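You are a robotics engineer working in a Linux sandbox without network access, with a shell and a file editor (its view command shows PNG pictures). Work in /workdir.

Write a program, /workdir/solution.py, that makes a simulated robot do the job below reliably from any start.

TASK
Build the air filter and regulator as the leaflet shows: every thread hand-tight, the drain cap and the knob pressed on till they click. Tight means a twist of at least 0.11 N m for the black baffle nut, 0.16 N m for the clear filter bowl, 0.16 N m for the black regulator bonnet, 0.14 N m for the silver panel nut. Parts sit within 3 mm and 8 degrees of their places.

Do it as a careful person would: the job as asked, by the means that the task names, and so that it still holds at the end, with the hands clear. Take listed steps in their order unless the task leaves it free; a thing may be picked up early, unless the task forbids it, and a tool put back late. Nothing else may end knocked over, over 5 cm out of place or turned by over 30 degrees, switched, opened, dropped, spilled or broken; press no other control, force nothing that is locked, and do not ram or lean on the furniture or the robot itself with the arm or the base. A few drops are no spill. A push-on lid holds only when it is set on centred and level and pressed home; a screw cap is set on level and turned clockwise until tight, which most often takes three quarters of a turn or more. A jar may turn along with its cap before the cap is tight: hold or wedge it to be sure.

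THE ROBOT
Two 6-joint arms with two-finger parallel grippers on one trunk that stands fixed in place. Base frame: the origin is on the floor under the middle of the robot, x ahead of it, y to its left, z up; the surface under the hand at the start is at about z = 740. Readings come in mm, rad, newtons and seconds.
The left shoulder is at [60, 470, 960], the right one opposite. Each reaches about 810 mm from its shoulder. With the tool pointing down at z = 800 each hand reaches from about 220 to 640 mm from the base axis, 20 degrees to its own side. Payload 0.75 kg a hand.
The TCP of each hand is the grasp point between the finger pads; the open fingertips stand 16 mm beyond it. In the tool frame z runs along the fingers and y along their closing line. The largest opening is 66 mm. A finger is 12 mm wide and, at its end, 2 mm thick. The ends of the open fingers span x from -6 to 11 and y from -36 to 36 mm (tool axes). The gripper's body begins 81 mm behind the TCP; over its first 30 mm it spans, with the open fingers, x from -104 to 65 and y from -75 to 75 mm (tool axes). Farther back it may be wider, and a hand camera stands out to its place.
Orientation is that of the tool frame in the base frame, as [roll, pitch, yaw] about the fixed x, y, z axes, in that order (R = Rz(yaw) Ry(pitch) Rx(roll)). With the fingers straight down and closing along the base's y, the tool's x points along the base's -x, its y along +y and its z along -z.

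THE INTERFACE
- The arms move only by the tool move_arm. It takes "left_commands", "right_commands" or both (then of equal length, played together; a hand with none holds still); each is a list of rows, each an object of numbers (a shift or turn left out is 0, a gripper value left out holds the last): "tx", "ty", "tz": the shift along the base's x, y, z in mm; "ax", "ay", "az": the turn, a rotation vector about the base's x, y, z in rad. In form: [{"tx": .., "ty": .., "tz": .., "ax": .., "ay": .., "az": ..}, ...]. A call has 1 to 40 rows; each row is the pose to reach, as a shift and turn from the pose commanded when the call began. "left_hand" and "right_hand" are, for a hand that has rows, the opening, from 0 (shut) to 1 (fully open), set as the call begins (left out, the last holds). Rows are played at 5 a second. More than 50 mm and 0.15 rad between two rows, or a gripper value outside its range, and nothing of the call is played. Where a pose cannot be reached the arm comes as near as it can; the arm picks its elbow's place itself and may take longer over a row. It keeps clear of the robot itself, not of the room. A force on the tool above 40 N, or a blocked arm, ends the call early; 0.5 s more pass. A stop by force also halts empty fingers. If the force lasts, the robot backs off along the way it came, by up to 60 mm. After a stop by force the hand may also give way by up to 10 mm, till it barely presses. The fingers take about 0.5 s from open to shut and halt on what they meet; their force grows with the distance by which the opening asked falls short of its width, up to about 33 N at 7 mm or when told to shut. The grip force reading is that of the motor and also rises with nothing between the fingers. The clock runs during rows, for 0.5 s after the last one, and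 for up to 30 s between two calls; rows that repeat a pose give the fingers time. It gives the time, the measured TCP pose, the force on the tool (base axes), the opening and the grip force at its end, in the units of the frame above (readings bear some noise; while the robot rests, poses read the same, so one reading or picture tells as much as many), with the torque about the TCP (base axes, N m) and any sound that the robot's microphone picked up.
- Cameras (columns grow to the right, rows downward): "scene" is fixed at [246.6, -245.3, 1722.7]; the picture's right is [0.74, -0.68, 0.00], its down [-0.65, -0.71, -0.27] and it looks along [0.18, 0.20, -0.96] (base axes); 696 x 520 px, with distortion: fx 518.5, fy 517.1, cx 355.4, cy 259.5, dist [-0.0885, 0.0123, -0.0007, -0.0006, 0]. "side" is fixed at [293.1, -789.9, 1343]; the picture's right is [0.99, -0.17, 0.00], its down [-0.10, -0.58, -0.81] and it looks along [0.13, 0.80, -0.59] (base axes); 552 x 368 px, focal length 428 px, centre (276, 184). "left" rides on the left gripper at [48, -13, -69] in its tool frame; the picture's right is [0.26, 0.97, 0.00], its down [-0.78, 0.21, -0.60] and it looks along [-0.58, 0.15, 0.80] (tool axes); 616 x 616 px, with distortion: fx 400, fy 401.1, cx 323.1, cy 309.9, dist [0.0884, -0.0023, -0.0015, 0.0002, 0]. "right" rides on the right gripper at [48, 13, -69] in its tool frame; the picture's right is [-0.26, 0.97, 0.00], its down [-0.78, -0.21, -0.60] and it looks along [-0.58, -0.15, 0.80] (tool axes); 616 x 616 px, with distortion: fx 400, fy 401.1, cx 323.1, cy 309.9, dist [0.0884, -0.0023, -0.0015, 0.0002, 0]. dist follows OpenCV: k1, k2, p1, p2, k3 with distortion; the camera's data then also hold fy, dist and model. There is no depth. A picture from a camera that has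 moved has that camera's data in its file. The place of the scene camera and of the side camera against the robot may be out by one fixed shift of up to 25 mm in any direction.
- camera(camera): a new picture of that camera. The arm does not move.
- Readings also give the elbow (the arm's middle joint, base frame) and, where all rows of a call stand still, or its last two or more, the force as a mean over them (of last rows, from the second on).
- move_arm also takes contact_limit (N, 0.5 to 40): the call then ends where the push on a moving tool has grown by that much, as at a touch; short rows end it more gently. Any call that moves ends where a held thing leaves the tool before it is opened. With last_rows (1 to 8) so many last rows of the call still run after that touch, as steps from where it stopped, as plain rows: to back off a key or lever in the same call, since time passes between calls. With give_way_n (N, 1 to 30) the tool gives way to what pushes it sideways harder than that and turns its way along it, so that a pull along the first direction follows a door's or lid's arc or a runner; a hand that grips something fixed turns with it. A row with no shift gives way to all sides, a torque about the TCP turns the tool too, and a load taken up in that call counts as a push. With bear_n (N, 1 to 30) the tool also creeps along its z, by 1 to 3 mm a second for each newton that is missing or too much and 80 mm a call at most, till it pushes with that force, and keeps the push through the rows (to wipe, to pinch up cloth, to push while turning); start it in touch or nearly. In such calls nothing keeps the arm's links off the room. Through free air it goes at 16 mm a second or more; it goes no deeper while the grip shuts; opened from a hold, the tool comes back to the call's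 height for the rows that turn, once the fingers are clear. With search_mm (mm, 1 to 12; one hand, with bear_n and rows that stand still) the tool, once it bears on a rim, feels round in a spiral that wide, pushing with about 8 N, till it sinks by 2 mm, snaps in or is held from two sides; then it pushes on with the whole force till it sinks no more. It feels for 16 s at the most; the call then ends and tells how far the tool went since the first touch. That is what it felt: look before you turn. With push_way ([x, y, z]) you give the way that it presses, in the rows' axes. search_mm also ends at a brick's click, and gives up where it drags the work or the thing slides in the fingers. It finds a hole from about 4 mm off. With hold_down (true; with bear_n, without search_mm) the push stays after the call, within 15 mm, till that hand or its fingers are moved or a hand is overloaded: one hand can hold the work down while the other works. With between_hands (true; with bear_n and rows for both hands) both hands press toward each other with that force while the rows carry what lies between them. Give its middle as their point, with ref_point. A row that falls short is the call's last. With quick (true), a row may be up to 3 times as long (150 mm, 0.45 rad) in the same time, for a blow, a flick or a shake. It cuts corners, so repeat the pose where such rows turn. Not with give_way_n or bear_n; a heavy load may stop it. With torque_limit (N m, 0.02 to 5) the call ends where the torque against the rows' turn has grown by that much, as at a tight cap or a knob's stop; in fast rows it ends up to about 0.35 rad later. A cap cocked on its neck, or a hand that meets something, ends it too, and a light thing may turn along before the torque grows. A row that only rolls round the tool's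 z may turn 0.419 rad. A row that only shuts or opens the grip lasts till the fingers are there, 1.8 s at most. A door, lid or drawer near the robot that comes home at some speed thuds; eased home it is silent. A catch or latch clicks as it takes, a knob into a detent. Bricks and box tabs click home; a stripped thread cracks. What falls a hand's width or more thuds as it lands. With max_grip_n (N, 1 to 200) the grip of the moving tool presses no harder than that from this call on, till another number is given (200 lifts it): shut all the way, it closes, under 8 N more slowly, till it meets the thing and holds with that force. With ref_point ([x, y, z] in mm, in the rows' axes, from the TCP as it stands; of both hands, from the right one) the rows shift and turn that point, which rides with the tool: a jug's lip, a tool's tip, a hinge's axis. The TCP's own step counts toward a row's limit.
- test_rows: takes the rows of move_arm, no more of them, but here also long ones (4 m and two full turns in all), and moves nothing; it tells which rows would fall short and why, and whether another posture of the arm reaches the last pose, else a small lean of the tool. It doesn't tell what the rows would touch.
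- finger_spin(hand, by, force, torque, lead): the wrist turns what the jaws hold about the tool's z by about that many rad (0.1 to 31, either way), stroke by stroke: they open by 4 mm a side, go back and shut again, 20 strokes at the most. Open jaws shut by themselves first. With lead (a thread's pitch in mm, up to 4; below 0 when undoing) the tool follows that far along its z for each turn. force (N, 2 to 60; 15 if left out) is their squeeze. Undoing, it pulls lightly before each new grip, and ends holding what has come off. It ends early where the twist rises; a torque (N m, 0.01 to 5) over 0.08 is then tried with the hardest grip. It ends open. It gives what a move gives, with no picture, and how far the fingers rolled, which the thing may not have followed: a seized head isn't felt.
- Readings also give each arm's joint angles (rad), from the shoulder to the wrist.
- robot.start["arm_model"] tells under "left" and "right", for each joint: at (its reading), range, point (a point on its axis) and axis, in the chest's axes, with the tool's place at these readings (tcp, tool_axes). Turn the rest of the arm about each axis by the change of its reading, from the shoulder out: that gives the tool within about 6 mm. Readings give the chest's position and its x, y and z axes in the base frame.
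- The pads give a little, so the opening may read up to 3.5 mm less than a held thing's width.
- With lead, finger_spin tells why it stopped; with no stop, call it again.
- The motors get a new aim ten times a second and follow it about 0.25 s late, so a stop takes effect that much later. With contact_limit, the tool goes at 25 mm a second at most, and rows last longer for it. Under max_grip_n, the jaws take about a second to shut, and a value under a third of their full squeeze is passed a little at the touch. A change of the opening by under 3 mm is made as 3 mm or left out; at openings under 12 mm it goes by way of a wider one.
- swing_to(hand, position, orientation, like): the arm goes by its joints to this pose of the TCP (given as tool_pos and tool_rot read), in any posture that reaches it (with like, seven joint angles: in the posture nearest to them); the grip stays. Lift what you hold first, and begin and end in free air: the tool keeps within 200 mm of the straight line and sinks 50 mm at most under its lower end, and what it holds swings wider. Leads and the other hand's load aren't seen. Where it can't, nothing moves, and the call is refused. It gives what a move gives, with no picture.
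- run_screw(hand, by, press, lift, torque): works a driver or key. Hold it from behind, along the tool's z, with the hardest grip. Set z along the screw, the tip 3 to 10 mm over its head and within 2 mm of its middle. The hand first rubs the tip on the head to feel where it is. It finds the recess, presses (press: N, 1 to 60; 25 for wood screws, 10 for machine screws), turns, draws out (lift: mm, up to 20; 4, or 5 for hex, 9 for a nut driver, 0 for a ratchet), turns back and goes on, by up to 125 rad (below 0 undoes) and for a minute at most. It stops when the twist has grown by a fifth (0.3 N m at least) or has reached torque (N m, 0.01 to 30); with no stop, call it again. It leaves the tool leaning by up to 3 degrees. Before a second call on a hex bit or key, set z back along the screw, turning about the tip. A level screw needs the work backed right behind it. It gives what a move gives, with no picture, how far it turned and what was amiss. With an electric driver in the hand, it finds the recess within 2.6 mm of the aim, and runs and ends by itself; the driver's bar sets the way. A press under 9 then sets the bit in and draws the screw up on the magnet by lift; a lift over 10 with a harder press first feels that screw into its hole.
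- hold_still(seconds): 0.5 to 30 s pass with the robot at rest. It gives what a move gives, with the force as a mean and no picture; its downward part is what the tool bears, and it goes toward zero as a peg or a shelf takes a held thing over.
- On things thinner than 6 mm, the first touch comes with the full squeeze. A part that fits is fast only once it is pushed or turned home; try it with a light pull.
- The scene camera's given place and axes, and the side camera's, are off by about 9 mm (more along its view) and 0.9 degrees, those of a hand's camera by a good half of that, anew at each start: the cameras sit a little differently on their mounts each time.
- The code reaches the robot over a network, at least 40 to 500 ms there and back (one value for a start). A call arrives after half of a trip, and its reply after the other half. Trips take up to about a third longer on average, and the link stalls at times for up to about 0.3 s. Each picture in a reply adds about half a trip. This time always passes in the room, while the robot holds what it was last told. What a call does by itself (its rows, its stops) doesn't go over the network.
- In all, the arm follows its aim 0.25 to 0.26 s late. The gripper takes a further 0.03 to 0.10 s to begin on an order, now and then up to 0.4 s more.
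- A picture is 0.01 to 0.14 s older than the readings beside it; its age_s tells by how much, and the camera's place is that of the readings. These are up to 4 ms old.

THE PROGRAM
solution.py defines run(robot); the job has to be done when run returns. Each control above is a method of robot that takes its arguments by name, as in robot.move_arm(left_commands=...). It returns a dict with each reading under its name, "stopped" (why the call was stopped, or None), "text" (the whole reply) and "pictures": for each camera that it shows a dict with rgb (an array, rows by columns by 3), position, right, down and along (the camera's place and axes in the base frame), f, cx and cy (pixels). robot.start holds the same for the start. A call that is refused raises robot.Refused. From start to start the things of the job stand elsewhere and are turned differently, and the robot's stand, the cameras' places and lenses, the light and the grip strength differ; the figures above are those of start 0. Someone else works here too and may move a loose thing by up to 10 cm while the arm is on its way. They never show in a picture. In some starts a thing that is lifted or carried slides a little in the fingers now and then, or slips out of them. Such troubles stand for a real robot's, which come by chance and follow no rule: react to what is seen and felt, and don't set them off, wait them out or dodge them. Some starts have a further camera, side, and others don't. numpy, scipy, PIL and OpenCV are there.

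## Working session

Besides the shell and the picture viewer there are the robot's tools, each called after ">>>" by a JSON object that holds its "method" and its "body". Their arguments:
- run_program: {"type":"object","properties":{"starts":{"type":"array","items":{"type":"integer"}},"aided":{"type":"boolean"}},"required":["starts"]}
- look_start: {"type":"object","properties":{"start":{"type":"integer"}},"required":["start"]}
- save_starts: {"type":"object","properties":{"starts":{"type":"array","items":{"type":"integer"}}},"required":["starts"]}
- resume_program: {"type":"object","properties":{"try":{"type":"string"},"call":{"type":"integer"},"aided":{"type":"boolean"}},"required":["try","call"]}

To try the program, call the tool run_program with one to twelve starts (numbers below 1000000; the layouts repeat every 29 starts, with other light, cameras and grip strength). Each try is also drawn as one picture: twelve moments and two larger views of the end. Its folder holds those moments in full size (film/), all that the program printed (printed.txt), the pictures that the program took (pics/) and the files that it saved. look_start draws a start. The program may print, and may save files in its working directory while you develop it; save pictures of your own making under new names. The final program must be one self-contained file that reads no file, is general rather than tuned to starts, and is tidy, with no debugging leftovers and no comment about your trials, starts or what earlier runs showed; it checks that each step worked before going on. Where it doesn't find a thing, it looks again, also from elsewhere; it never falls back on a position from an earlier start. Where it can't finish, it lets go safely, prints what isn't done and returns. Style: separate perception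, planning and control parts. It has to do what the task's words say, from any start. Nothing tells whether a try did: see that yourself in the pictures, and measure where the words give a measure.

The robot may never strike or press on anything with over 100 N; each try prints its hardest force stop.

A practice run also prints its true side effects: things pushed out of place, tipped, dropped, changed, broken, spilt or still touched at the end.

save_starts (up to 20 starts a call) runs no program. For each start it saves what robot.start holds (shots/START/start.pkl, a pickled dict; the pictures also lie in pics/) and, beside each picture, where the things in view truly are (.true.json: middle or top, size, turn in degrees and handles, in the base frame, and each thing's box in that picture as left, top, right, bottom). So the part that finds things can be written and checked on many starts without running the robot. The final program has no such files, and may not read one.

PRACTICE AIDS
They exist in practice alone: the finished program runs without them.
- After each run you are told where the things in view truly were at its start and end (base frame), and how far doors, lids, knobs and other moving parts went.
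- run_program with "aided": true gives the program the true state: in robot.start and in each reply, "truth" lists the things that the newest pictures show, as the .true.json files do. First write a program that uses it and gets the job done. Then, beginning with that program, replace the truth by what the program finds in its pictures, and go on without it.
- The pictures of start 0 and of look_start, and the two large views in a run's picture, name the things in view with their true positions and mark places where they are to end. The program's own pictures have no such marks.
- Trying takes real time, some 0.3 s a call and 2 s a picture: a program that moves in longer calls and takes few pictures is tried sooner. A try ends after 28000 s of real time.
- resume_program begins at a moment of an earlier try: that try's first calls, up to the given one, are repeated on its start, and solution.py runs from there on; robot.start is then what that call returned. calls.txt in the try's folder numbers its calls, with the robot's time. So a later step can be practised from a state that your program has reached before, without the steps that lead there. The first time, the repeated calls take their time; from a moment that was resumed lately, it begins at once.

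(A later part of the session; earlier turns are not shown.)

View /workdir/v/a.png

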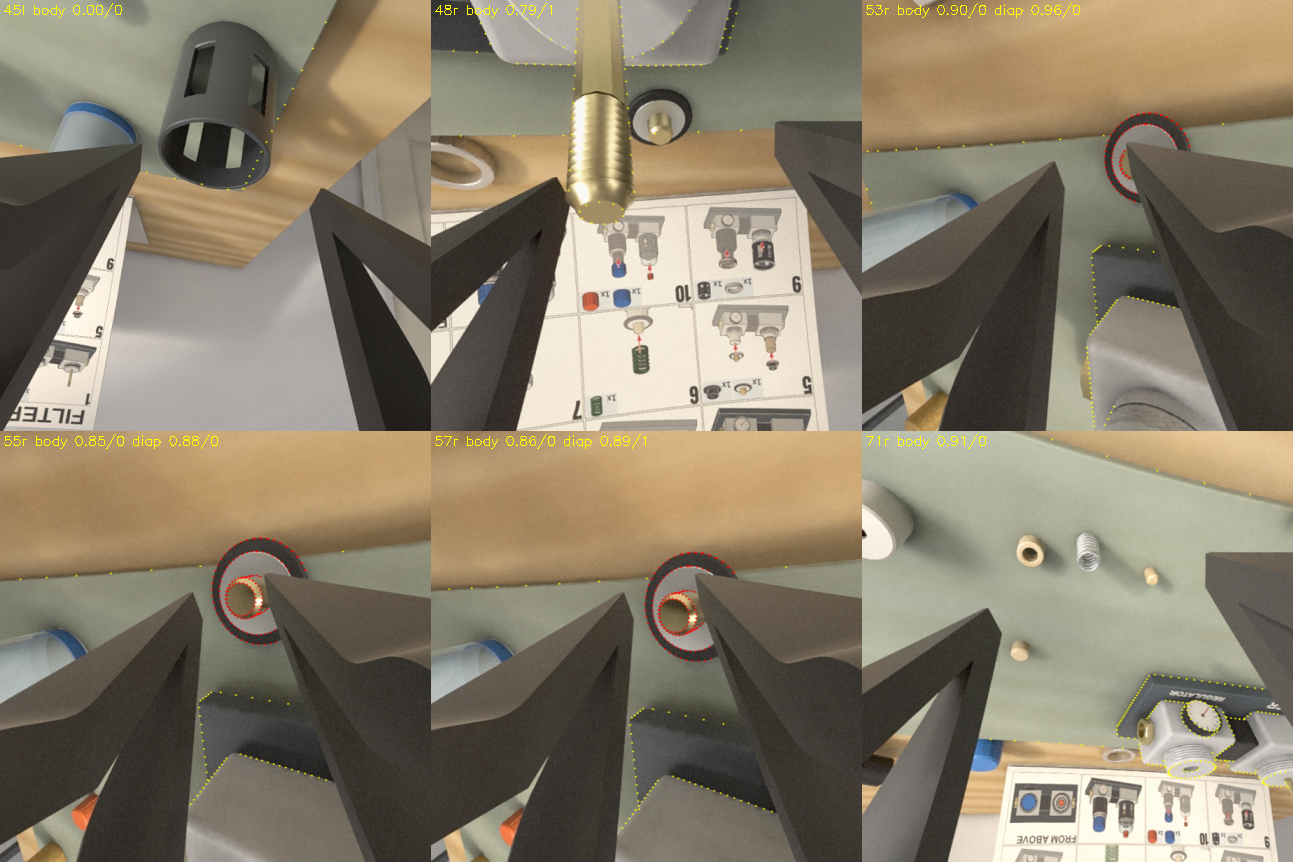

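```bash
cd /workdir && wc -l src/*.py && cat mk.sh && cat dev/full.py
```

```text
   103 src/00_head.py
    68 src/10_robot.py
   223 src/20_shapes.py
   217 src/25_picture.py
   155 src/30_belief.py
   140 src/35_catalog.py
   215 src/40_scene.py
   379 src/45_finding.py
   361 src/50_planning.py
   147 src/60_control.py
   129 src/65_search.py
   226 src/70_handling.py
   153 src/80_job.py
  2516 total
#!/bin/sh
# usage: sh mk.sh dev/eN.py
cat src/*.py dev/rec.py "$@" > solution.py
RESUME=None
def go(job): job.work()
```

```bash
cd /workdir && cat src/00_head.py src/10_robot.py src/35_catalog.py
```

```text
"""Assemble the air filter and regulator shown on the leaflet."""
from dataclasses import dataclass, replace
from functools import cached_property, lru_cache, partial, reduce
from itertools import accumulate, cycle, product, takewhile

import cv2
import numpy as np
from scipy.spatial import ConvexHull, KDTree
from scipy.spatial.transform import Rotation


class Setback(Exception):
    """A step did not go as planned."""


# =====================================================================================
# Geometry (mm, rad; poses are 4 x 4 matrices)
# =====================================================================================

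UP = np.array([0.0, 0.0, 1.0])
GOLDEN_ANGLE = np.pi * (3 - np.sqrt(5))


def unit(v):
    v = np.asarray(v, float)
    return v / np.maximum(np.linalg.norm(v, axis=-1, keepdims=True), 1e-12)


def turn(rotvec):
    return cv2.Rodrigues(np.asarray(rotvec, float))[0]


def turn_of(rotation):
    return Rotation.from_matrix(rotation).as_rotvec()


def about_axis(axis, angles):
    """The rotation about a coordinate axis, for one angle or many."""
    a, b = (axis + 1) % 3, (axis + 2) % 3
    rotation = np.zeros(np.shape(angles) + (3, 3))
    rotation[..., axis, axis] = 1
    rotation[..., a, a] = rotation[..., b, b] = np.cos(angles)
    rotation[..., b, a] = np.sin(angles)
    rotation[..., a, b] = -rotation[..., b, a]
    return rotation


about_x, about_y, about_z = (partial(about_axis, axis) for axis in range(3))


def turn_between(a, b):
    """The smallest rotation that takes the direction a to the direction b."""
    axis = np.cross(a, b)
    if np.linalg.norm(axis) < 1e-9:
        return np.eye(3) if np.dot(a, b) > 0 else turn(np.pi * unit(np.cross(a, [0.6, 0.8, 0.1])))
    return turn(unit(axis) * angle_between(a, b))


def angle_between(a, b):
    return float(np.arctan2(np.linalg.norm(np.cross(a, b)), np.dot(a, b)))


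def wrap(angle):
    return (angle + np.pi) % (2 * np.pi) - np.pi


def frame(position=(0, 0, 0), rotation=np.eye(3)):
    pose = np.zeros(np.broadcast_shapes(np.shape(position)[:-1], np.shape(rotation)[:-2]) + (4, 4))
    pose[..., :3, :3], pose[..., :3, 3], pose[..., 3, 3] = rotation, position, 1
    return pose


def inverse(pose):
    back = np.swapaxes(pose[..., :3, :3], -1, -2)
    return frame(-(back @ pose[..., :3, 3:])[..., 0], back)


def apply(pose, points):
    return np.asarray(points, float) @ pose[:3, :3].T + pose[:3, 3]


def pointing(position, way):
    """The frame whose z points this way and whose y is level."""
    return frame(position, about_z(np.arctan2(way[1], way[0])) @ about_y(angle_between(way, UP)))


def nudged(pose, step):
    """The pose shifted by step[:3] and turned about its origin by step[3:], in outer axes."""
    return frame(pose[:3, 3] + step[:3], turn(step[3:]) @ pose[:3, :3])


def shifted(pose, shift):
    return frame(pose[..., :3, 3] + shift, pose[..., :3, :3])


def difference(pose, origin):
    """The step for which nudged(origin, step) is pose."""
    return np.r_[pose[:3, 3] - origin[:3, 3], turn_of(pose[:3, :3] @ origin[:3, :3].T)]


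def swung(pose, pivot, rotation):
    """The pose turned about a point."""
    return frame(pivot + rotation @ (pose[:3, 3] - pivot), rotation @ pose[:3, :3])


# =====================================================================================
# The robot's arms
# =====================================================================================

HANDS = ("left", "right")
OTHER = {"left": "right", "right": "left"}
UPPER_ARM, FOREARM, WRIST_TO_TCP, ELBOW_BEND = 305.85, 300.0, 199.75, 0.196
SHOULDER = {"left": np.array([60.0, 470.0, 960.0]), "right": np.array([60.0, -470.0, 960.0])}
SENSE = {"left": -1.0, "right": 1.0}
JOINT_RANGE = np.array([[-2.9, -1.6, 0.5, -2.9, 0.2, -3.0], [2.9, 1.205, 2.85, 2.9, 2.1, 3.0]])
STIFFNESS = np.array([43, 265, 300, 78, 105, 16])  # N m per rad
LEAST_BEND = 0.3
FULL_OPENING = 66.0


def joint_steps(hand, joints):
    """The frame of each joint in that of the joint before it, and last the tool's."""
    waist, shoulder, elbow, forearm, wrist, roll = np.moveaxis(joints, -1, 0)
    sense = SENSE[hand]
    return [frame(SHOULDER[hand], about_z(sense * waist)),
            frame(rotation=about_y(shoulder + ELBOW_BEND)),
            frame((0, 0, UPPER_ARM), about_y(elbow - ELBOW_BEND)),
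            frame((0, 0, FOREARM), about_z(sense * forearm)),
            frame(rotation=about_y(wrist)),
            frame(rotation=about_z(sense * roll)),
            frame((0, 0, WRIST_TO_TCP))]


def tool_at(hand, joints):
    return reduce(np.matmul, joint_steps(hand, joints))


def joints_for(hand, tools):
    """The joint angles for one tool pose or many. Where it is too far, the arm stretches toward it."""
    x, y, z = np.moveaxis(tools[..., :3, 3] - tools[..., :3, 2] * WRIST_TO_TCP - SHOULDER[hand], -1, 0)
    bend = np.arccos(np.clip((x * x + y * y + z * z - UPPER_ARM ** 2 - FOREARM ** 2)
                             / (2 * UPPER_ARM * FOREARM), -1, np.cos(LEAST_BEND)))
    heading = np.arctan2(y, x)
    lean = (np.arctan2(np.hypot(x, y), z)
            - np.arctan2(FOREARM * np.sin(bend), UPPER_ARM + FOREARM * np.cos(bend)))
    rest = about_y(-lean - bend) @ about_z(-heading) @ tools[..., :3, :3]
    sense = SENSE[hand]
    return np.stack([sense * heading, lean - ELBOW_BEND, bend + ELBOW_BEND,
                     sense * np.arctan2(rest[..., 1, 2], rest[..., 0, 2]),
                     np.arccos(np.clip(rest[..., 2, 2], -1, 1)),
                     sense * np.arctan2(rest[..., 2, 1], -rest[..., 2, 0])], -1)


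def joint_room(joints):
    """How far the joints are from the nearest end of their ranges."""
    return np.minimum(joints - JOINT_RANGE[0], JOINT_RANGE[1] - joints).min(-1)


def tool_jacobian(hand, joints):
    tool = tool_at(hand, joints)
    return np.array([difference(near, tool) for near in tool_at(hand, joints + 1e-5 * np.eye(6))]).T / 1e-5


def tool_axes(heading, tilt):
    """The tool pointing down, then tilted toward the heading, with its closing line level."""
    return about_z(heading) @ about_y(np.pi - tilt)


def read_pose(reply, hand):
    rotation = Rotation.from_euler("xyz", reply[hand + "_tool_rot"]).as_matrix()
    return frame(reply[hand + "_tool_pos"], rotation)


# =====================================================================================
# The things of the job. The body's frame lies between its two axes, under its plate, and the
# mat's where the body first stands. A part's lies in the middle of its bottom, as it is built in.
# =====================================================================================

TABLE_TOP, MAT_TOP, BODY_LEVEL = 740.0, 752.0, 754.1
STUD_TOP = 116.2
FILTER, REGULATOR = np.array([0.0, 48.0, 0.0]), np.array([0.0, -48.0, 0.0])
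MAT = Block((-194.7, -329.5, -13.3), (104.7, 329.8, -2.1), 0.7)
MAT_CORE = Block(MAT.low + 2, MAT.high - 2, 0)
WORK_AREA = Block((-241, -560, -60), (215, 414, -14.1), 0)
BOSS = [(21.45, 48.2, 0), (21.45, 60.5, 0), (20.05, 62.2, 1)]
BODY_SHAPES = [
    Block((-49.7, -94.7, 0), (49.7, 94.7, 11.95), 0.7),
    Block((-32.05, 15.9, 12.4), (32.05, 80.1, 48.25), 4.15),
    Block((-32.05, -80.1, 12.4), (32.05, -15.9, 48.25), 4.15),
    Block((-19.9, -20, 15.4), (19.9, 20, 42.75), 3.4),
    Turned(BOSS + [(2.85, 62.2, 0), (2.85, 115.2, 0), (1.85, 116.2, 1), (0, 116.2, 0)], frame(FILTER)),
    Turned(BOSS + [(8, 62.2, 0), (7, 60.9, 1), (7, 50, 0), (0, 50, 0)], frame(REGULATOR)),
    Turned([(15.7, 32, 1), (15.7, 40.8, 0), (14.6, 40.8, 1), (0, 40.8, 0)],
           frame(REGULATOR + 31.4 * UP, about_y(-np.pi / 2))),
    prism([(11.5 * np.cos(a), 30 + 11.5 * np.sin(a)) for a in np.arange(6) * np.pi / 3], -90, 90),
]
STANDS = [Turned([(radius, -2, 0), (radius, top, 0), (0, top, 0)], frame((x, y, 0)))
          for x, y, radius, top in [(-145, 135, 20.4, 5), (-145, -135, 4.5, 7), (-145, -210, 8.5, 5),
                                    (-60, -210, 7.5, 7)]]
STANDS += [Block((-177, 129.5, -2), (-113, 140.5, 4), 0)]
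STUD_ROOM = Turned([(6, 0, 0), (6, STUD_TOP, 0)], frame(FILTER))
LEAFLET = [Block((180 + 0.6 * low, -220, -14), (420, 220, low + 30), 0) for low in range(-14, 250, 30)]
ROOM_SHAPES = [Block((-500, -2000, 0), (2000, 2000, TABLE_TOP), 0), Block((-500, -800, 0), (190, 800, 850), 0)]


@dataclass(frozen=True)
class Hold:
    """Where the fingers meet a part."""
    height: float
    width: float
    depth: float         # behind the fingertips
    aside: float = 0.0   # from the part's axis, for a ring that is taken by its wall
    across: float = 1.0  # from the middle of the fingertips' edge, toward its lower corner
    room: float = 14.0   # by which they are opened wider beforehand
    tilts: tuple = (0, 4)  # of the tool, at which the fingers clear the rest of the part
    dislike: float = 0.0


@dataclass(eq=False)
class Kind:
    name: str
    axis: np.ndarray     # of the filter or of the regulator
    entry: float         # height of its bottom where it first meets what guides it
    seat: float          # height of its bottom when it is home
    squeeze: float
    holds: list
    colours: list        # logarithms of red, green and blue, less those of the mat
    profile: list
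    shiny: bool = False
    reversible: bool = False
    soft: bool = False
    crisp: float = 1.0   # how well its edges show
    drop: float = 0.0    # how far it has to fall, since the fingers cannot follow
    proud: float = 0.0   # how far above its seat it stays when it is only set on
    twist: float = 0.0   # that makes its thread tight
    push: Hold = None    # where it is pressed home
    clicks: bool = False

    def __post_init__(self):
        self.shape = Turned(self.profile)
        self.radius, self.height = self.shape.profile.max(0)
        self.reach = np.hypot(self.radius, self.height / 2)
        self.reversal = frame(UP * self.height, about_y(np.pi))

    @cached_property
    def rests(self):
        """The tilts at which it can lie still on a flat top."""
        corners = np.vstack([self.shape.profile, self.shape.profile * [-1, 1]]) - [0, self.height / 2]
        hull, tilts = ConvexHull(corners), []
        for ends, (out, up, _) in zip(corners[hull.simplices], hull.equations):
            low, high = sorted(ends @ [-up, out])
            if out > -1e-6 and high - low > max(5, 0.3 * self.radius) and low < 1 and high > -1:
                tilts.append(np.arccos(-up))
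        return [tilt for tilt in sorted(tilts) if tilt < 2 or not self.reversible]


KINDS = [
    Kind("small valve spring", REGULATOR, 62.2, 50, 8, [Hold(18, 12.3, 2)], [(0.07, 0.04, 0.14)],
         [(4.7, 0, 0), (5.55, 0, 0), (6.15, 0.6, 1), (6.15, 21.4, 1), (5.55, 22, 0), (5.2, 22, 0),
          (4.7, 21.4, 1), (4.7, 0, 0)], shiny=True, reversible=True, crisp=0.9),
    Kind("red bowl seal", FILTER, 62.2, 48.2, 10, [Hold(2.8, 3, 1, side, 3.9, 10) for side in (23.5, -23.5)],
         [(0.15, -0.45, -0.55)],
         [(22.1, 1.1, 1), (23.6, 0, 1), (25.1, 1.1, 1), (25.1, 4, 1), (23.6, 5.1, 1), (22.1, 4, 1),
          (22.1, 1.1, 0)], shiny=True, reversible=True, proud=12.8,
         push=Hold(5.1, 45.5, 0, 0, 3.4, 0)),
    Kind("brass poppet", REGULATOR, 72, 63.2, 8, [Hold(13, 15.4, 2)], [(-0.7, -0.8, -0.9), (0.15, 0, -0.15)],
         [(0, 0, 0), (2.6, 0, 0), (3.75, 1.3, 1), (3.75, 8.8, 0), (7.7, 8.8, 1), (7.7, 15.05, 1), (7.5, 17.05, 1),
          (2.4, 17.05, 1), (2.4, 29.15, 1), (1.7, 30, 0), (0, 30, 0)], shiny=True, crisp=0.95),
    Kind("white swirl vane", FILTER, 116.2, 62.2, 8, [Hold(6.5, 33, 2)], [(0.33, 0.27, 0.33)],
         [(3.65, 0, 0), (16.55, 0, 1), (16.55, 11.8, 1), (15.05, 11.8, 1), (8.9, 11.8, 1),
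          (3.65, 11.8, 1), (3.65, 0, 0)], reversible=True),
    Kind("white valve seat", REGULATOR, 93.5, 62.2, 8, [Hold(12, 28.2, 3)], [(0.41, 0.35, 0.43)],
         [(2.95, 0, 0), (14.1, 0, 1), (14.1, 22.1, 1), (13.2, 23, 1), (2.95, 23, 1), (2.95, 0, 0)]),
    Kind("bronze filter element", FILTER, 116.2, 74.2, 8, [Hold(17, 26, 4)], [(0.14, -0.17, -0.61)],
         [(3.6, 0, 0), (12, 0, 1), (13, 1, 1), (13, 31.2, 1), (12, 32.2, 1), (4.6, 32.2, 0),
          (3.6, 31.2, 1), (3.6, 0, 0)], reversible=True),
    Kind("black diaphragm", REGULATOR, 93.5, 85.4, 5,
         [Hold(8.5, 13.8, 1.5, tilts=(0, 1.3)), Hold(10, 13.8, 1, 0, 2.7, 8, (0, 1.3), 1)], [(-0.3, -0.39, -0.39)],
         [(0, 0, 0), (19.35, 0, 1), (19.35, 1.25, 1), (15.05, 1.25, 0), (15.05, 2.75, 1), (6.95, 2.75, 1),
          (6.95, 12.15, 1), (5.45, 14.15, 1), (0, 14.15, 0)], shiny=True, soft=True),
    Kind("black baffle nut", FILTER, 116.2, 106.2, 15, [Hold(11, 22.1, 2, tilts=(0, 1.65))], [(-1.34, -1.42, -1.3)],
         [(3.25, 0, 0), (17.1, 0, 1), (17.1, 2, 1), (11.1, 2, 0), (11.1, 14.3, 1),
          (3.25, 14.3, 1), (3.25, 0, 0)], proud=6.0, twist=0.11),
    Kind("green main spring", REGULATOR, 99.6, 88.3, 8, [Hold(20, 21.6, 4)], [(-0.87, -0.45, -0.77)],
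         [(7.75, 0, 0), (9.8, 0, 0), (10.8, 1.2, 1), (10.8, 30.7, 1), (9.5, 32, 0), (8.75, 32, 0),
          (7.75, 30.7, 1), (7.75, 0, 0)], reversible=True, crisp=0.75),
    Kind("steel spring button", REGULATOR, 120.3, 114.3, 8,
         [Hold(11, 22.1, 1.5), Hold(2.5, 14, 1, tilts=(2.0, 4), dislike=1)], [(0.24, 0.18, 0.27)],
         [(0, 0, 0), (5.55, 0, 1), (6.95, 1.5, 1), (6.95, 6.2, 0), (11.05, 6.2, 1), (11.05, 14.3, 1),
          (10.05, 15.3, 1), (3, 15.3, 1), (0, 13.3, 0)], shiny=True, crisp=0.9),
    Kind("black regulator bonnet", REGULATOR, 129.6, 48.3, 25, [Hold(40, 51.7, 8), Hold(76, 30.8, 6, tilts=(0, 2.0))],
         [(-1.18, -1.27, -1.15)],
         [(0, 45, 0), (22.5, 45, 0), (22.5, 0, 1), (25.85, 0, 1), (25.85, 46.05, 1), (23.85, 49.1, 1),
          (15.5, 49.1, 0), (15.5, 62.1, 1), (15.4, 87, 1), (13.9, 89, 1), (0, 89, 0)],
         proud=3.7, twist=0.16),
    Kind("clear filter bowl", FILTER, 121, 53.8, 15, [Hold(58, 50.2, 6)], [(-0.15, -0.09, 0.09)],
         [(0, 0, 0), (25.1, 0, 1), (25.1, 7.4, 1), (25.1, 70, 0), (22.7, 77.2, 0), (13.8, 83.8, 0),
          (4.45, 85.7, 1), (4.45, 95, 1), (3.45, 96, 1), (1.5, 96, 1), (0, 96, 0)], proud=4.3, twist=0.16),
    Kind("silver panel nut", REGULATOR, 137.2, 97.8, 15,
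         [Hold(5.5, 46.4, 1)] + [Hold(5.5, 6.9, 1, side, 3.9, 7, dislike=4) for side in (19.75, -19.75)], [(0.2, 0.08, 0.1)],
         [(16.3, 0, 1), (23.2, 0, 1), (23.2, 8.8, 1), (22.35, 9.6, 1), (17.15, 9.6, 1),
          (16.3, 8.8, 1), (16.3, 0, 0)], shiny=True, reversible=True, proud=4.6, twist=0.14),
    Kind("black bowl guard", FILTER, 135, 48.2, 6, [Hold(54, 56.8, 3)], [(-0.93, -0.93, -0.89)],
         [(25.85, 0, 1), (28.4, 0, 1), (28.4, 60, 1), (25.85, 60, 1), (25.85, 0, 0)], reversible=True, drop=18),
    Kind("blue adjusting knob", REGULATOR, 137.2, 110.5, 15, [Hold(17, 42.4, 4)], [(-0.96, -0.44, 0.2)],
         [(0, 0, 0), (21.1, 0, 1), (21.1, 28, 1), (19, 31, 1), (0, 31, 0)], proud=1.5, clicks=True,
         push=Hold(31, 0, 0, 0, 4.7, 3)),
    Kind("orange drain cap", FILTER, 149.3, 139.2, 15, [Hold(8, 17.4, 2)], [(0.37, -0.48, -0.94)],
         [(0, 0, 0), (8.6, 0, 1), (8.6, 14, 1), (7.6, 15, 1), (0, 15, 0)], proud=1.5, clicks=True,
         push=Hold(15, 0, 0, 0, 4.7, 3)),
]
```

```bash
cd /workdir && cat src/50_planning.py
```

```text
# =====================================================================================
# Planning: where the gripper has room, and how a part gets from where it is to its seat
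# =====================================================================================

TILTS = np.radians(np.arange(-180, 180, 5))
SPINS = np.radians(np.arange(0, 360, 10))
PLAIN_MANNERS = np.array([(spin, 0, 0) for spin in SPINS])  # spin, further tilt and cant
ALL_MANNERS = np.radians(list(product(range(0, 360, 5), (0, 2.5), range(-36, 37, 12))))
ARMS_APART = 38.0


class Obstacles:
    """The room, the body and the known parts, as upright columns. Parts may be thought away, or built in."""

    def __init__(self, scene, without=(), built=()):
        things = [(ROOM_SHAPES, np.eye(4)), ([MAT] + STANDS + LEAFLET, scene.mat.pose),
                  (BODY_SHAPES + [STUD_ROOM], scene.body.pose)]
        things += [(part.shapes, part.pose) for part in scene.parts if (part.known or part.on) and part not in without]
        things += [(part.shapes, scene.seat_of(part.kind)) for part in built]
        self.columns = np.array([column for shapes, pose in things for shape in shapes
                                 for column in shape.columns(pose)], np.float32)

    def distance(self, points):
        """How far each point is from the nearest column, up to 30 mm."""
        points, nearest = points.astype(np.float32), np.full(points.shape[:-1], 30, np.float32)
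        middle = points.reshape(-1, 3).sum(0) / max(nearest.size, 1)
        spread = np.linalg.norm(points[..., :2] - middle[:2], axis=-1).max(initial=0)
        for column in self.columns[beside(self.columns, middle) < spread + 30]:
            low = points[..., 2] < column[6] + 30
            off, above = beside(column, points[low])[:, 0], points[low][:, 2] - column[6]
            nearest[low] = np.minimum(nearest[low], np.where(off > 0, np.hypot(off, np.maximum(above, 0)), above))
        return nearest


@lru_cache(maxsize=None)
def gripper_skin(hand, opening):
    """Points on the gripper, and how much room each wants."""
    fingers = [shape.skin(9) for shape in finger_shapes(opening)]
    points = np.vstack(fingers + [shape.skin(14) for shape in GRIPPER_SHAPES[hand]])
    points = points[points[:, 2] > -150]
    return points, np.clip(0.06 * (17 - points[:, 2]), 0.2, 5)


def crowding(obstacles, hand, opening, tools):
    """The cost of having the gripper in each of these poses."""
    def room(points, tools):
        return obstacles.distance(points @ np.swapaxes(tools[:, :3, :3], 1, 2) + tools[:, None, :3, 3])

    points, wanted = gripper_skin(hand, round(opening))
    cost, tips = np.full(len(tools), np.inf), points[:, 2] > 10
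    hopeful = (room(points[::17], tools) > wanted[::17] - 1.5).all(1)
    spare = room(points, tools[hopeful]) - wanted
    lack = np.maximum(-spare.min(1), 0)
    cost[hopeful] = (2 * np.exp(-spare[:, ~tips].min(1) / 4) + np.exp(-spare[:, tips].min(1) / 1.5)
                     + np.where(lack < 1.5, 4 * lack, np.inf))
    return cost


@lru_cache(maxsize=None)
def arm_skins(hand):
    """Points on the forearm and on the open gripper, each in its own frame."""
    return FOREARM_SHAPE.skin(30), np.vstack([shape.skin(20) for shape in finger_shapes(FULL_OPENING) + GRIPPER_SHAPES[hand]])


def swept(hand, path):
    """Points on an arm in each of its postures along a path."""
    frames = list(accumulate(joint_steps(hand, np.atleast_2d(path)), np.matmul))
    return np.vstack([apply(pose, skin) for poses, skin in zip((frames[3], frames[6]), arm_skins(hand)) for pose in poses])


def arms_gap(hand, path, other_path):
    """How near the arms come to each other on their paths, up to 60 mm."""
    return min(KDTree(swept(OTHER[hand], other_path)).query(swept(hand, path), distance_upper_bound=60)[0].min(), 60)


def strain(angles):
    """The cost of an arm's posture: it is least sure when stretched, or with its wrist wound up."""
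    cost = (6 * np.maximum(1.1 - angles[..., 2], 0) ** 2 + 4 * np.maximum(0.5 - angles[..., 4], 0) ** 2
            + 0.05 * (angles[..., 3] ** 2 + angles[..., 5] ** 2) + 20 * np.maximum(np.abs(angles[..., 5]) - 2.6, 0) ** 2)
    return np.where(joint_room(angles) > 0, cost, np.inf)


@dataclass
class Grasp:
    """The tool leans from the part's axis by the tilt, toward the spin. With a cant, the closing
    line is not square to the axis, and the part swings round as the fingers shut."""
    hand: str
    hold: Hold
    tilt: float
    spin: float
    cant: float = 0.0

    @property
    def opening(self):
        return min(self.hold.width + self.hold.room, FULL_OPENING)

    @property
    def pinch(self):
        """The point of the part's axis at the height of the hold, in the tool's frame."""
        across = TIP_MIDDLE + np.copysign(self.hold.across, self.tilt + 0.01)
        return np.stack(np.broadcast_arrays(across, self.hold.aside, 17 - self.hold.depth), -1)

    @property
    def tool(self):
        """In the part's frame."""
        return (frame(UP * self.hold.height, about_z(self.spin))
                @ frame((0, -self.hold.aside, 0), about_x(self.cant) @ about_y(np.pi - self.tilt))
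                @ frame(-self.pinch * [1, 0, 1]))


class Access:
    """How well a part in some pose can be taken or left: costs by hand, hold, tilt and manner."""

    def __init__(self, scene, obstacles, pose, holds, manners=PLAIN_MANNERS, lift=40.0, tilts=(-4, 4), shunned=()):
        self.holds, self.pose, self.manners = holds, pose, manners
        self.costs = np.full((len(HANDS), len(holds), len(TILTS), len(manners)), np.inf)
        spin, nod, cant = np.broadcast_to(manners.T[:, None], (3, *self.costs.shape[2:]))
        tilt = TILTS[:, None] + nod
        for (i, hand), (j, hold) in product(enumerate(HANDS), enumerate(holds)):
            grasps = Grasp(hand, hold, tilt, spin, cant)
            tools = pose @ grasps.tool
            lean, slope = np.arccos(np.clip(-tools[..., 2, 2], -1, 1)), np.abs(tools[..., 2, 1])
            cost = lean ** 2 + 10 * slope ** 2 + 10 * cant ** 2 + hold.dislike
            for tool in shunned:
                cost += 3 * np.exp(-np.square((tools - tool) * [2, 2, 2, 0.05]).sum((-1, -2)))
            fit = ((lean < 1.1) & (slope < 0.6) & (tilt > tilts[0]) & (tilt < tilts[1])
                   & (np.abs(cant) * hold.width < 7) & (np.abs(tilt) >= hold.tilts[0]) & (np.abs(tilt) < hold.tilts[1]))
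            for rise in (0, lift):
                cost[fit] += strain(scene.hands[hand].angles_for(shifted(tools[fit], rise * UP))) / 2
                fit &= np.isfinite(cost)
            self.costs[i, j][fit] = cost[fit] + crowding(obstacles, hand, grasps.opening, tools[fit])
        self.best = self.costs.min(-1)

    def grasp(self, index):
        hand, hold, tilt = index
        spin, nod, cant = self.manners[self.costs[index].argmin()]
        return Grasp(HANDS[hand], self.holds[hold], TILTS[tilt] + nod, spin, cant)


def access_where_it_lies(scene, obstacles, part, pose):
    """In plain ways if they are easy, else in all ways, and if need be with a snug hold."""
    holds = part.kind.holds
    snug = [replace(hold, depth=1, room=5, dislike=hold.dislike + 1.5) for hold in holds]
    tried = []
    for options in ((holds, PLAIN_MANNERS), (holds, ALL_MANNERS), (snug, ALL_MANNERS)):
        tried.append(Access(scene, obstacles, pose, *options, shunned=part.missed))
        if tried[-1].best.min() < 3.5:
            break
    return min(tried, key=lambda access: access.best.min())


def either_way(part):
    """A part's pose, and the reverse one too if it lies and is the same at both ends."""
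    return [part.pose] + [part.pose @ part.kind.reversal] * int(part.kind.reversible and part.pose[2, 2] < 0.7)


class Carry:
    """The best way to take a part from one pose and leave it in another."""

    EFFORT = 1.5

    def __init__(self, source, goal, to_seat=False):
        costs = source.best + goal.best
        index = np.unravel_index(costs.argmin(), costs.shape)
        self.cost, self.to_seat = costs[index] + self.EFFORT, to_seat
        self.source, self.take, self.goal, self.leave = source, source.grasp(index), goal, goal.grasp(index)


def free_places(scene, obstacles, kind, rotations, count):
    """Poses in which a part, turned in one of these ways, could rest at roomy spots of the mat."""
    grid = np.array(list(product(np.arange(-160, 50, 12), np.arange(-270, 310, 12), [0])))
    grid = apply(scene.mat.pose, grid[((grid > MAT.low + kind.reach) & (grid < MAT.high - kind.reach))[:, :2].all(1)])
    standing = obstacles.columns[obstacles.columns[:, 6] > MAT_TOP + 2]
    room = beside(standing, grid).min(1)
    for _ in range(count):
        spot = grid[room.argmax()].copy()
        room[np.linalg.norm(grid - spot, axis=1) < 70] = 0
        for rotation in rotations:
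            pose = Rest(kind, rotation, MAT_TOP, ()).along(spot, -UP)
            if beside(standing, apply(pose, kind.shape.rings)).min() > 10:
                yield pose


def on_its_side(kind):
    return about_z(np.arange(8) * np.pi / 4) @ about_y(min(kind.rests, key=lambda tilt: abs(tilt - np.pi / 2)))


def best_carry(scene, kind, sources, obstacles, to_seat):
    """The next carry on a part's way to its seat: there at once, or to stand or lie on the mat."""
    access, least = partial(Access, scene, obstacles, holds=kind.holds), min(source.best.min() for source in sources)
    if np.isinf(least):
        return None
    seat = access(scene.seat_of(kind, kind.seat + kind.proud), lift=kind.entry - kind.seat + 15, tilts=(-0.3, 0.9))
    totals = {carry: carry.cost for carry in (Carry(source, seat, to_seat) for source in sources if to_seat)}
    stands = []
    for rotations, count, enough in (([np.eye(3)], 5, 5), (on_its_side(kind), 3, 7.5)):
        if min(totals.values(), default=np.inf) < least + enough:
            break
        places = [access(pose) for pose in free_places(scene, obstacles, kind, rotations, count)]
        for source, place in product(sources, places):
            onward = [Carry(place, stand).cost + Carry(stand, seat).cost for stand in stands]
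            carry = Carry(source, place)
            totals[carry] = carry.cost + min(Carry(place, seat).cost, place.best.min() + 14, *onward)
        stands = places
    return min((carry for carry in totals if np.isfinite(carry.cost)), key=totals.get, default=None)


def plan_carry(scene, part, to_seat=True):
    obstacles = Obstacles(scene, [part])
    sources = [access_where_it_lies(scene, obstacles, part, pose) for pose in either_way(part)]
    return best_carry(scene, part.kind, sources, obstacles, to_seat)


def plan_clearing(scene, part):
    """A carry that takes a part from where the growing assembly would come to bar it, if it lies there."""
    before = scene.parts[:scene.parts.index(part)]
    now, then = Obstacles(scene, [part]), Obstacles(scene, [part, *before], before)
    later = min(Access(scene, then, pose, part.kind.holds).best.min() for pose in either_way(part))
    if later < 3.5:
        return None
    sources = [access_where_it_lies(scene, now, part, pose) for pose in either_way(part)]
    if min(source.best.min() for source in sources) > later - 0.5:
        return None
    return best_carry(scene, part.kind, sources, Obstacles(scene, [part], before), to_seat=False)


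def plan_putting_down(scene, part, grasp):
    """How and where a part that is held with this grasp can be left on the mat, if it can be upright."""
    obstacles = Obstacles(scene, [part])
    index = HANDS.index(grasp.hand), 0, np.abs(TILTS - grasp.tilt).argmin()
    for rotations in ([np.eye(3)], on_its_side(part.kind), [about_y(np.pi)]):
        for pose in free_places(scene, obstacles, part.kind, rotations, 5):
            place = Access(scene, obstacles, pose, [grasp.hold], tilts=(grasp.tilt - 0.1, grasp.tilt + 0.1))
            if place.best[index] < 6 + grasp.hold.dislike:
                return place.grasp(index), pose
    raise Setback("there is no room to put it down")


def plan_stroke(scene, part):
    """The grasps, in clockwise order, of the widest easy stroke that turns a part on its thread."""
    kind = part.kind
    holds = [Hold(hold.height - hold.depth, hold.width, 0, across=2) for hold in kind.holds if not hold.aside]
    access = Access(scene, Obstacles(scene, [part]), scene.seat_of(kind), holds, lift=12, tilts=(-0.01, 0.9))
    worths = 4.5 - np.minimum(access.costs, 100)
    runs = [sum(np.roll(worths, back, -1) for back in range(count)) for count in range(4, 15)]
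    extra, hand, hold, tilt, first = np.unravel_index(np.argmax(runs), np.shape(runs))
    if np.max(runs) < -50:
        raise Setback("there is no room to turn it")
    return [Grasp(HANDS[hand], holds[hold], TILTS[tilt], spin)
            for spin in SPINS[first] - np.arange(0, SPINS[extra + 3] + 0.02, 0.12)]


def plan_push(scene, part):
    """The grasp that presses a part down. Where it leans, a finger comes down on its higher side."""
    access = Access(scene, Obstacles(scene, [part]), scene.seat_of(part.kind), [part.kind.push],
                    lift=25, tilts=(0.15, 0.7))
    if np.isinf(access.best.min()):
        raise Setback("there is no room to press it")
    access.costs += 60 * (about_z(SPINS)[:, :, 0] @ part.seen_from(scene.body)[:3, 2]) ** 2
    return access.grasp(np.unravel_index(access.costs.argmin(), access.costs.shape)[:3])


def cruise_height(scene, held):
    """The height of the tool at which it, and what it holds, pass over everything."""
    top = max([scene.body.pose[2, 3] + STUD_TOP] + [
        column[-1] for part in scene.parts if (part.known or part.on) and part is not held
        for column in part.kind.shape.columns(part.pose)])
    return top + 45 + (0 if held is None else np.linalg.norm(held.seen_from(held.parent)[:3, 3]))


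def flight(model, goal, height):
    """Joint angles that take a tool straight up to the height, across, and straight down to the goal."""
    def climb(tool):
        rise = max(height - tool[2, 3], 0)
        return shifted(tool, np.outer(np.linspace(0, rise, int(rise / 25) + 2), UP))

    up, down = climb(model.tool.pose), climb(goal)[::-1]
    ends = model.angles_for(np.array([up[-1], down[0]]))
    across = model.truly_at(np.linspace(*ends, int(np.abs(ends[1] - ends[0]).max() / 0.12) + 2))
    across[:, 2, 3] = np.maximum(across[:, 2, 3], np.linspace(*across[[0, -1], 2, 3], len(across)))
    poses = np.concatenate([up, across, down])
    moves = np.r_[False, np.abs(np.diff(poses, axis=0)).max((1, 2)) > 0.02]
    return np.clip(model.angles_for(poses[moves] if moves.any() else poses[-1:]), *JOINT_RANGE)


def flight_is_clear(scene, hand, goal):
    """Whether an empty hand gets to a goal without coming near the other arm, or nearer than it is."""
    model, other = scene.hands[hand], scene.hands[OTHER[hand]]
    gap = arms_gap(hand, flight(model, goal, cruise_height(scene, None)), other.angles)
    return gap > min(ARMS_APART, arms_gap(hand, model.angles, other.angles)) - 5


def heading_to(hand, point):
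    return np.arctan2(*(point - SHOULDER[hand])[1::-1])


def plan_view(scene, hand, point, distance, elevation, aside=0.0, other_tools=()):
    """A tool pose from which its camera sees a point past the fingers, as near to the wish as may be.
    It keeps clear of the other arm, as that is now and with its tool in each of the given poses."""
    model, other, obstacles = scene.hands[hand], scene.hands[OTHER[hand]], Obstacles(scene)
    other_path = [other.angles] + [other.angles_for(tool) for tool in other_tools]
    far, tilt, spin = (grid.ravel() for grid in np.meshgrid(
        distance * np.array([1, 1.1, 1.2, 1.4, 1.7]), np.radians(np.arange(-25, 66, 5)), np.radians(np.arange(-70, 71, 10))))
    camera = model.camera.seen_from(model.tool)
    sight = camera[:3, :3] @ unit([0, -0.36, 1])
    tools = frame(point, tool_axes(heading_to(hand, point) + spin, tilt)) @ frame(-camera[:3, 3] - np.outer(far, sight))
    angles, steepness = model.angles_for(tools), np.arcsin(-(tools[:, :3, :3] @ sight)[:, 2])
    cost = 0.3 * strain(angles) + 8 * (steepness - elevation) ** 2 + 2 * (spin - aside) ** 2 + 3 * (far / distance - 1)
    order = np.argsort(cost)
    points, _ = gripper_skin(hand, round(FULL_OPENING))
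    for index in order[np.isfinite(cost[order])]:
        if (obstacles.distance(apply(tools[index], points)).min() > 22
                and arms_gap(hand, angles[index], other_path) > ARMS_APART and flight_is_clear(scene, hand, tools[index])):
            return tools[index]
    raise Setback("no camera can be brought to look there")


def search_spots():
    """Places in the mat's frame that cover where a part may lie."""
    low, high = WORK_AREA.low + [20, 120, 0], WORK_AREA.high - [40, 20, 0]
    spots = np.array(list(product(*np.linspace(low[:2], high[:2], 21).T, [0])))
    return spots[beside(GROUND[2:3], spots)[:, 0] > 5]


def next_spot(spots, last):
    """Where to look so as to see the most spots, above all those near where something last was."""
    def nearness(points, span):
        return np.exp(-(np.linalg.norm(spots[:, None] - points, axis=2) / span) ** 4)

    worth = 1 + (100 * nearness(np.array(last), 120).max(1) if last else 0.002 * (spots[:, 1] + 450))
    return spots[(worth @ nearness(spots, 150)).argmax()]


def parking(hand):
    return frame(SHOULDER[hand] + [230, 90 * SENSE[hand], 60], tool_axes(0.35 * SENSE[hand], 0.2))


def way_in(scene, kind, height):
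    """A part's pose at some height: over what guides it at first, and on the true axis in the end."""
    goal, guide = scene.seat_of(kind, height), scene.guide_of(kind)
    if guide is None:
        return goal
    aside = (apply(guide.pose, UP * guide.kind.height) - goal[:3, 3]) * [1, 1, 0]
    return shifted(goal, aside * np.clip((height - kind.seat) / (kind.entry - kind.seat - 3), 0, 1))


def next_try(catches):
    """How far aside a part's way in most likely is, after it has caught at these offsets."""
    grid = np.array(list(product(np.linspace(-4, 4, 33), repeat=2)))
    odds = np.exp(-np.square(grid).sum(1) / 4)
    for catch in catches:
        odds *= 1 - 0.9 * np.exp(-np.square(grid - catch).sum(1) / 2.5)
    return np.r_[grid[odds.argmax()], 0]


def aligned(tool, part, goal):
    """Where a tool must be for a part, which now has this pose with it, to stand at the goal."""
    tool = swung(tool, part[:3, 3], turn_between(part[:3, 2], goal[:3, 2]))
    return shifted(tool, goal[:3, 3] - part[:3, 3])
```

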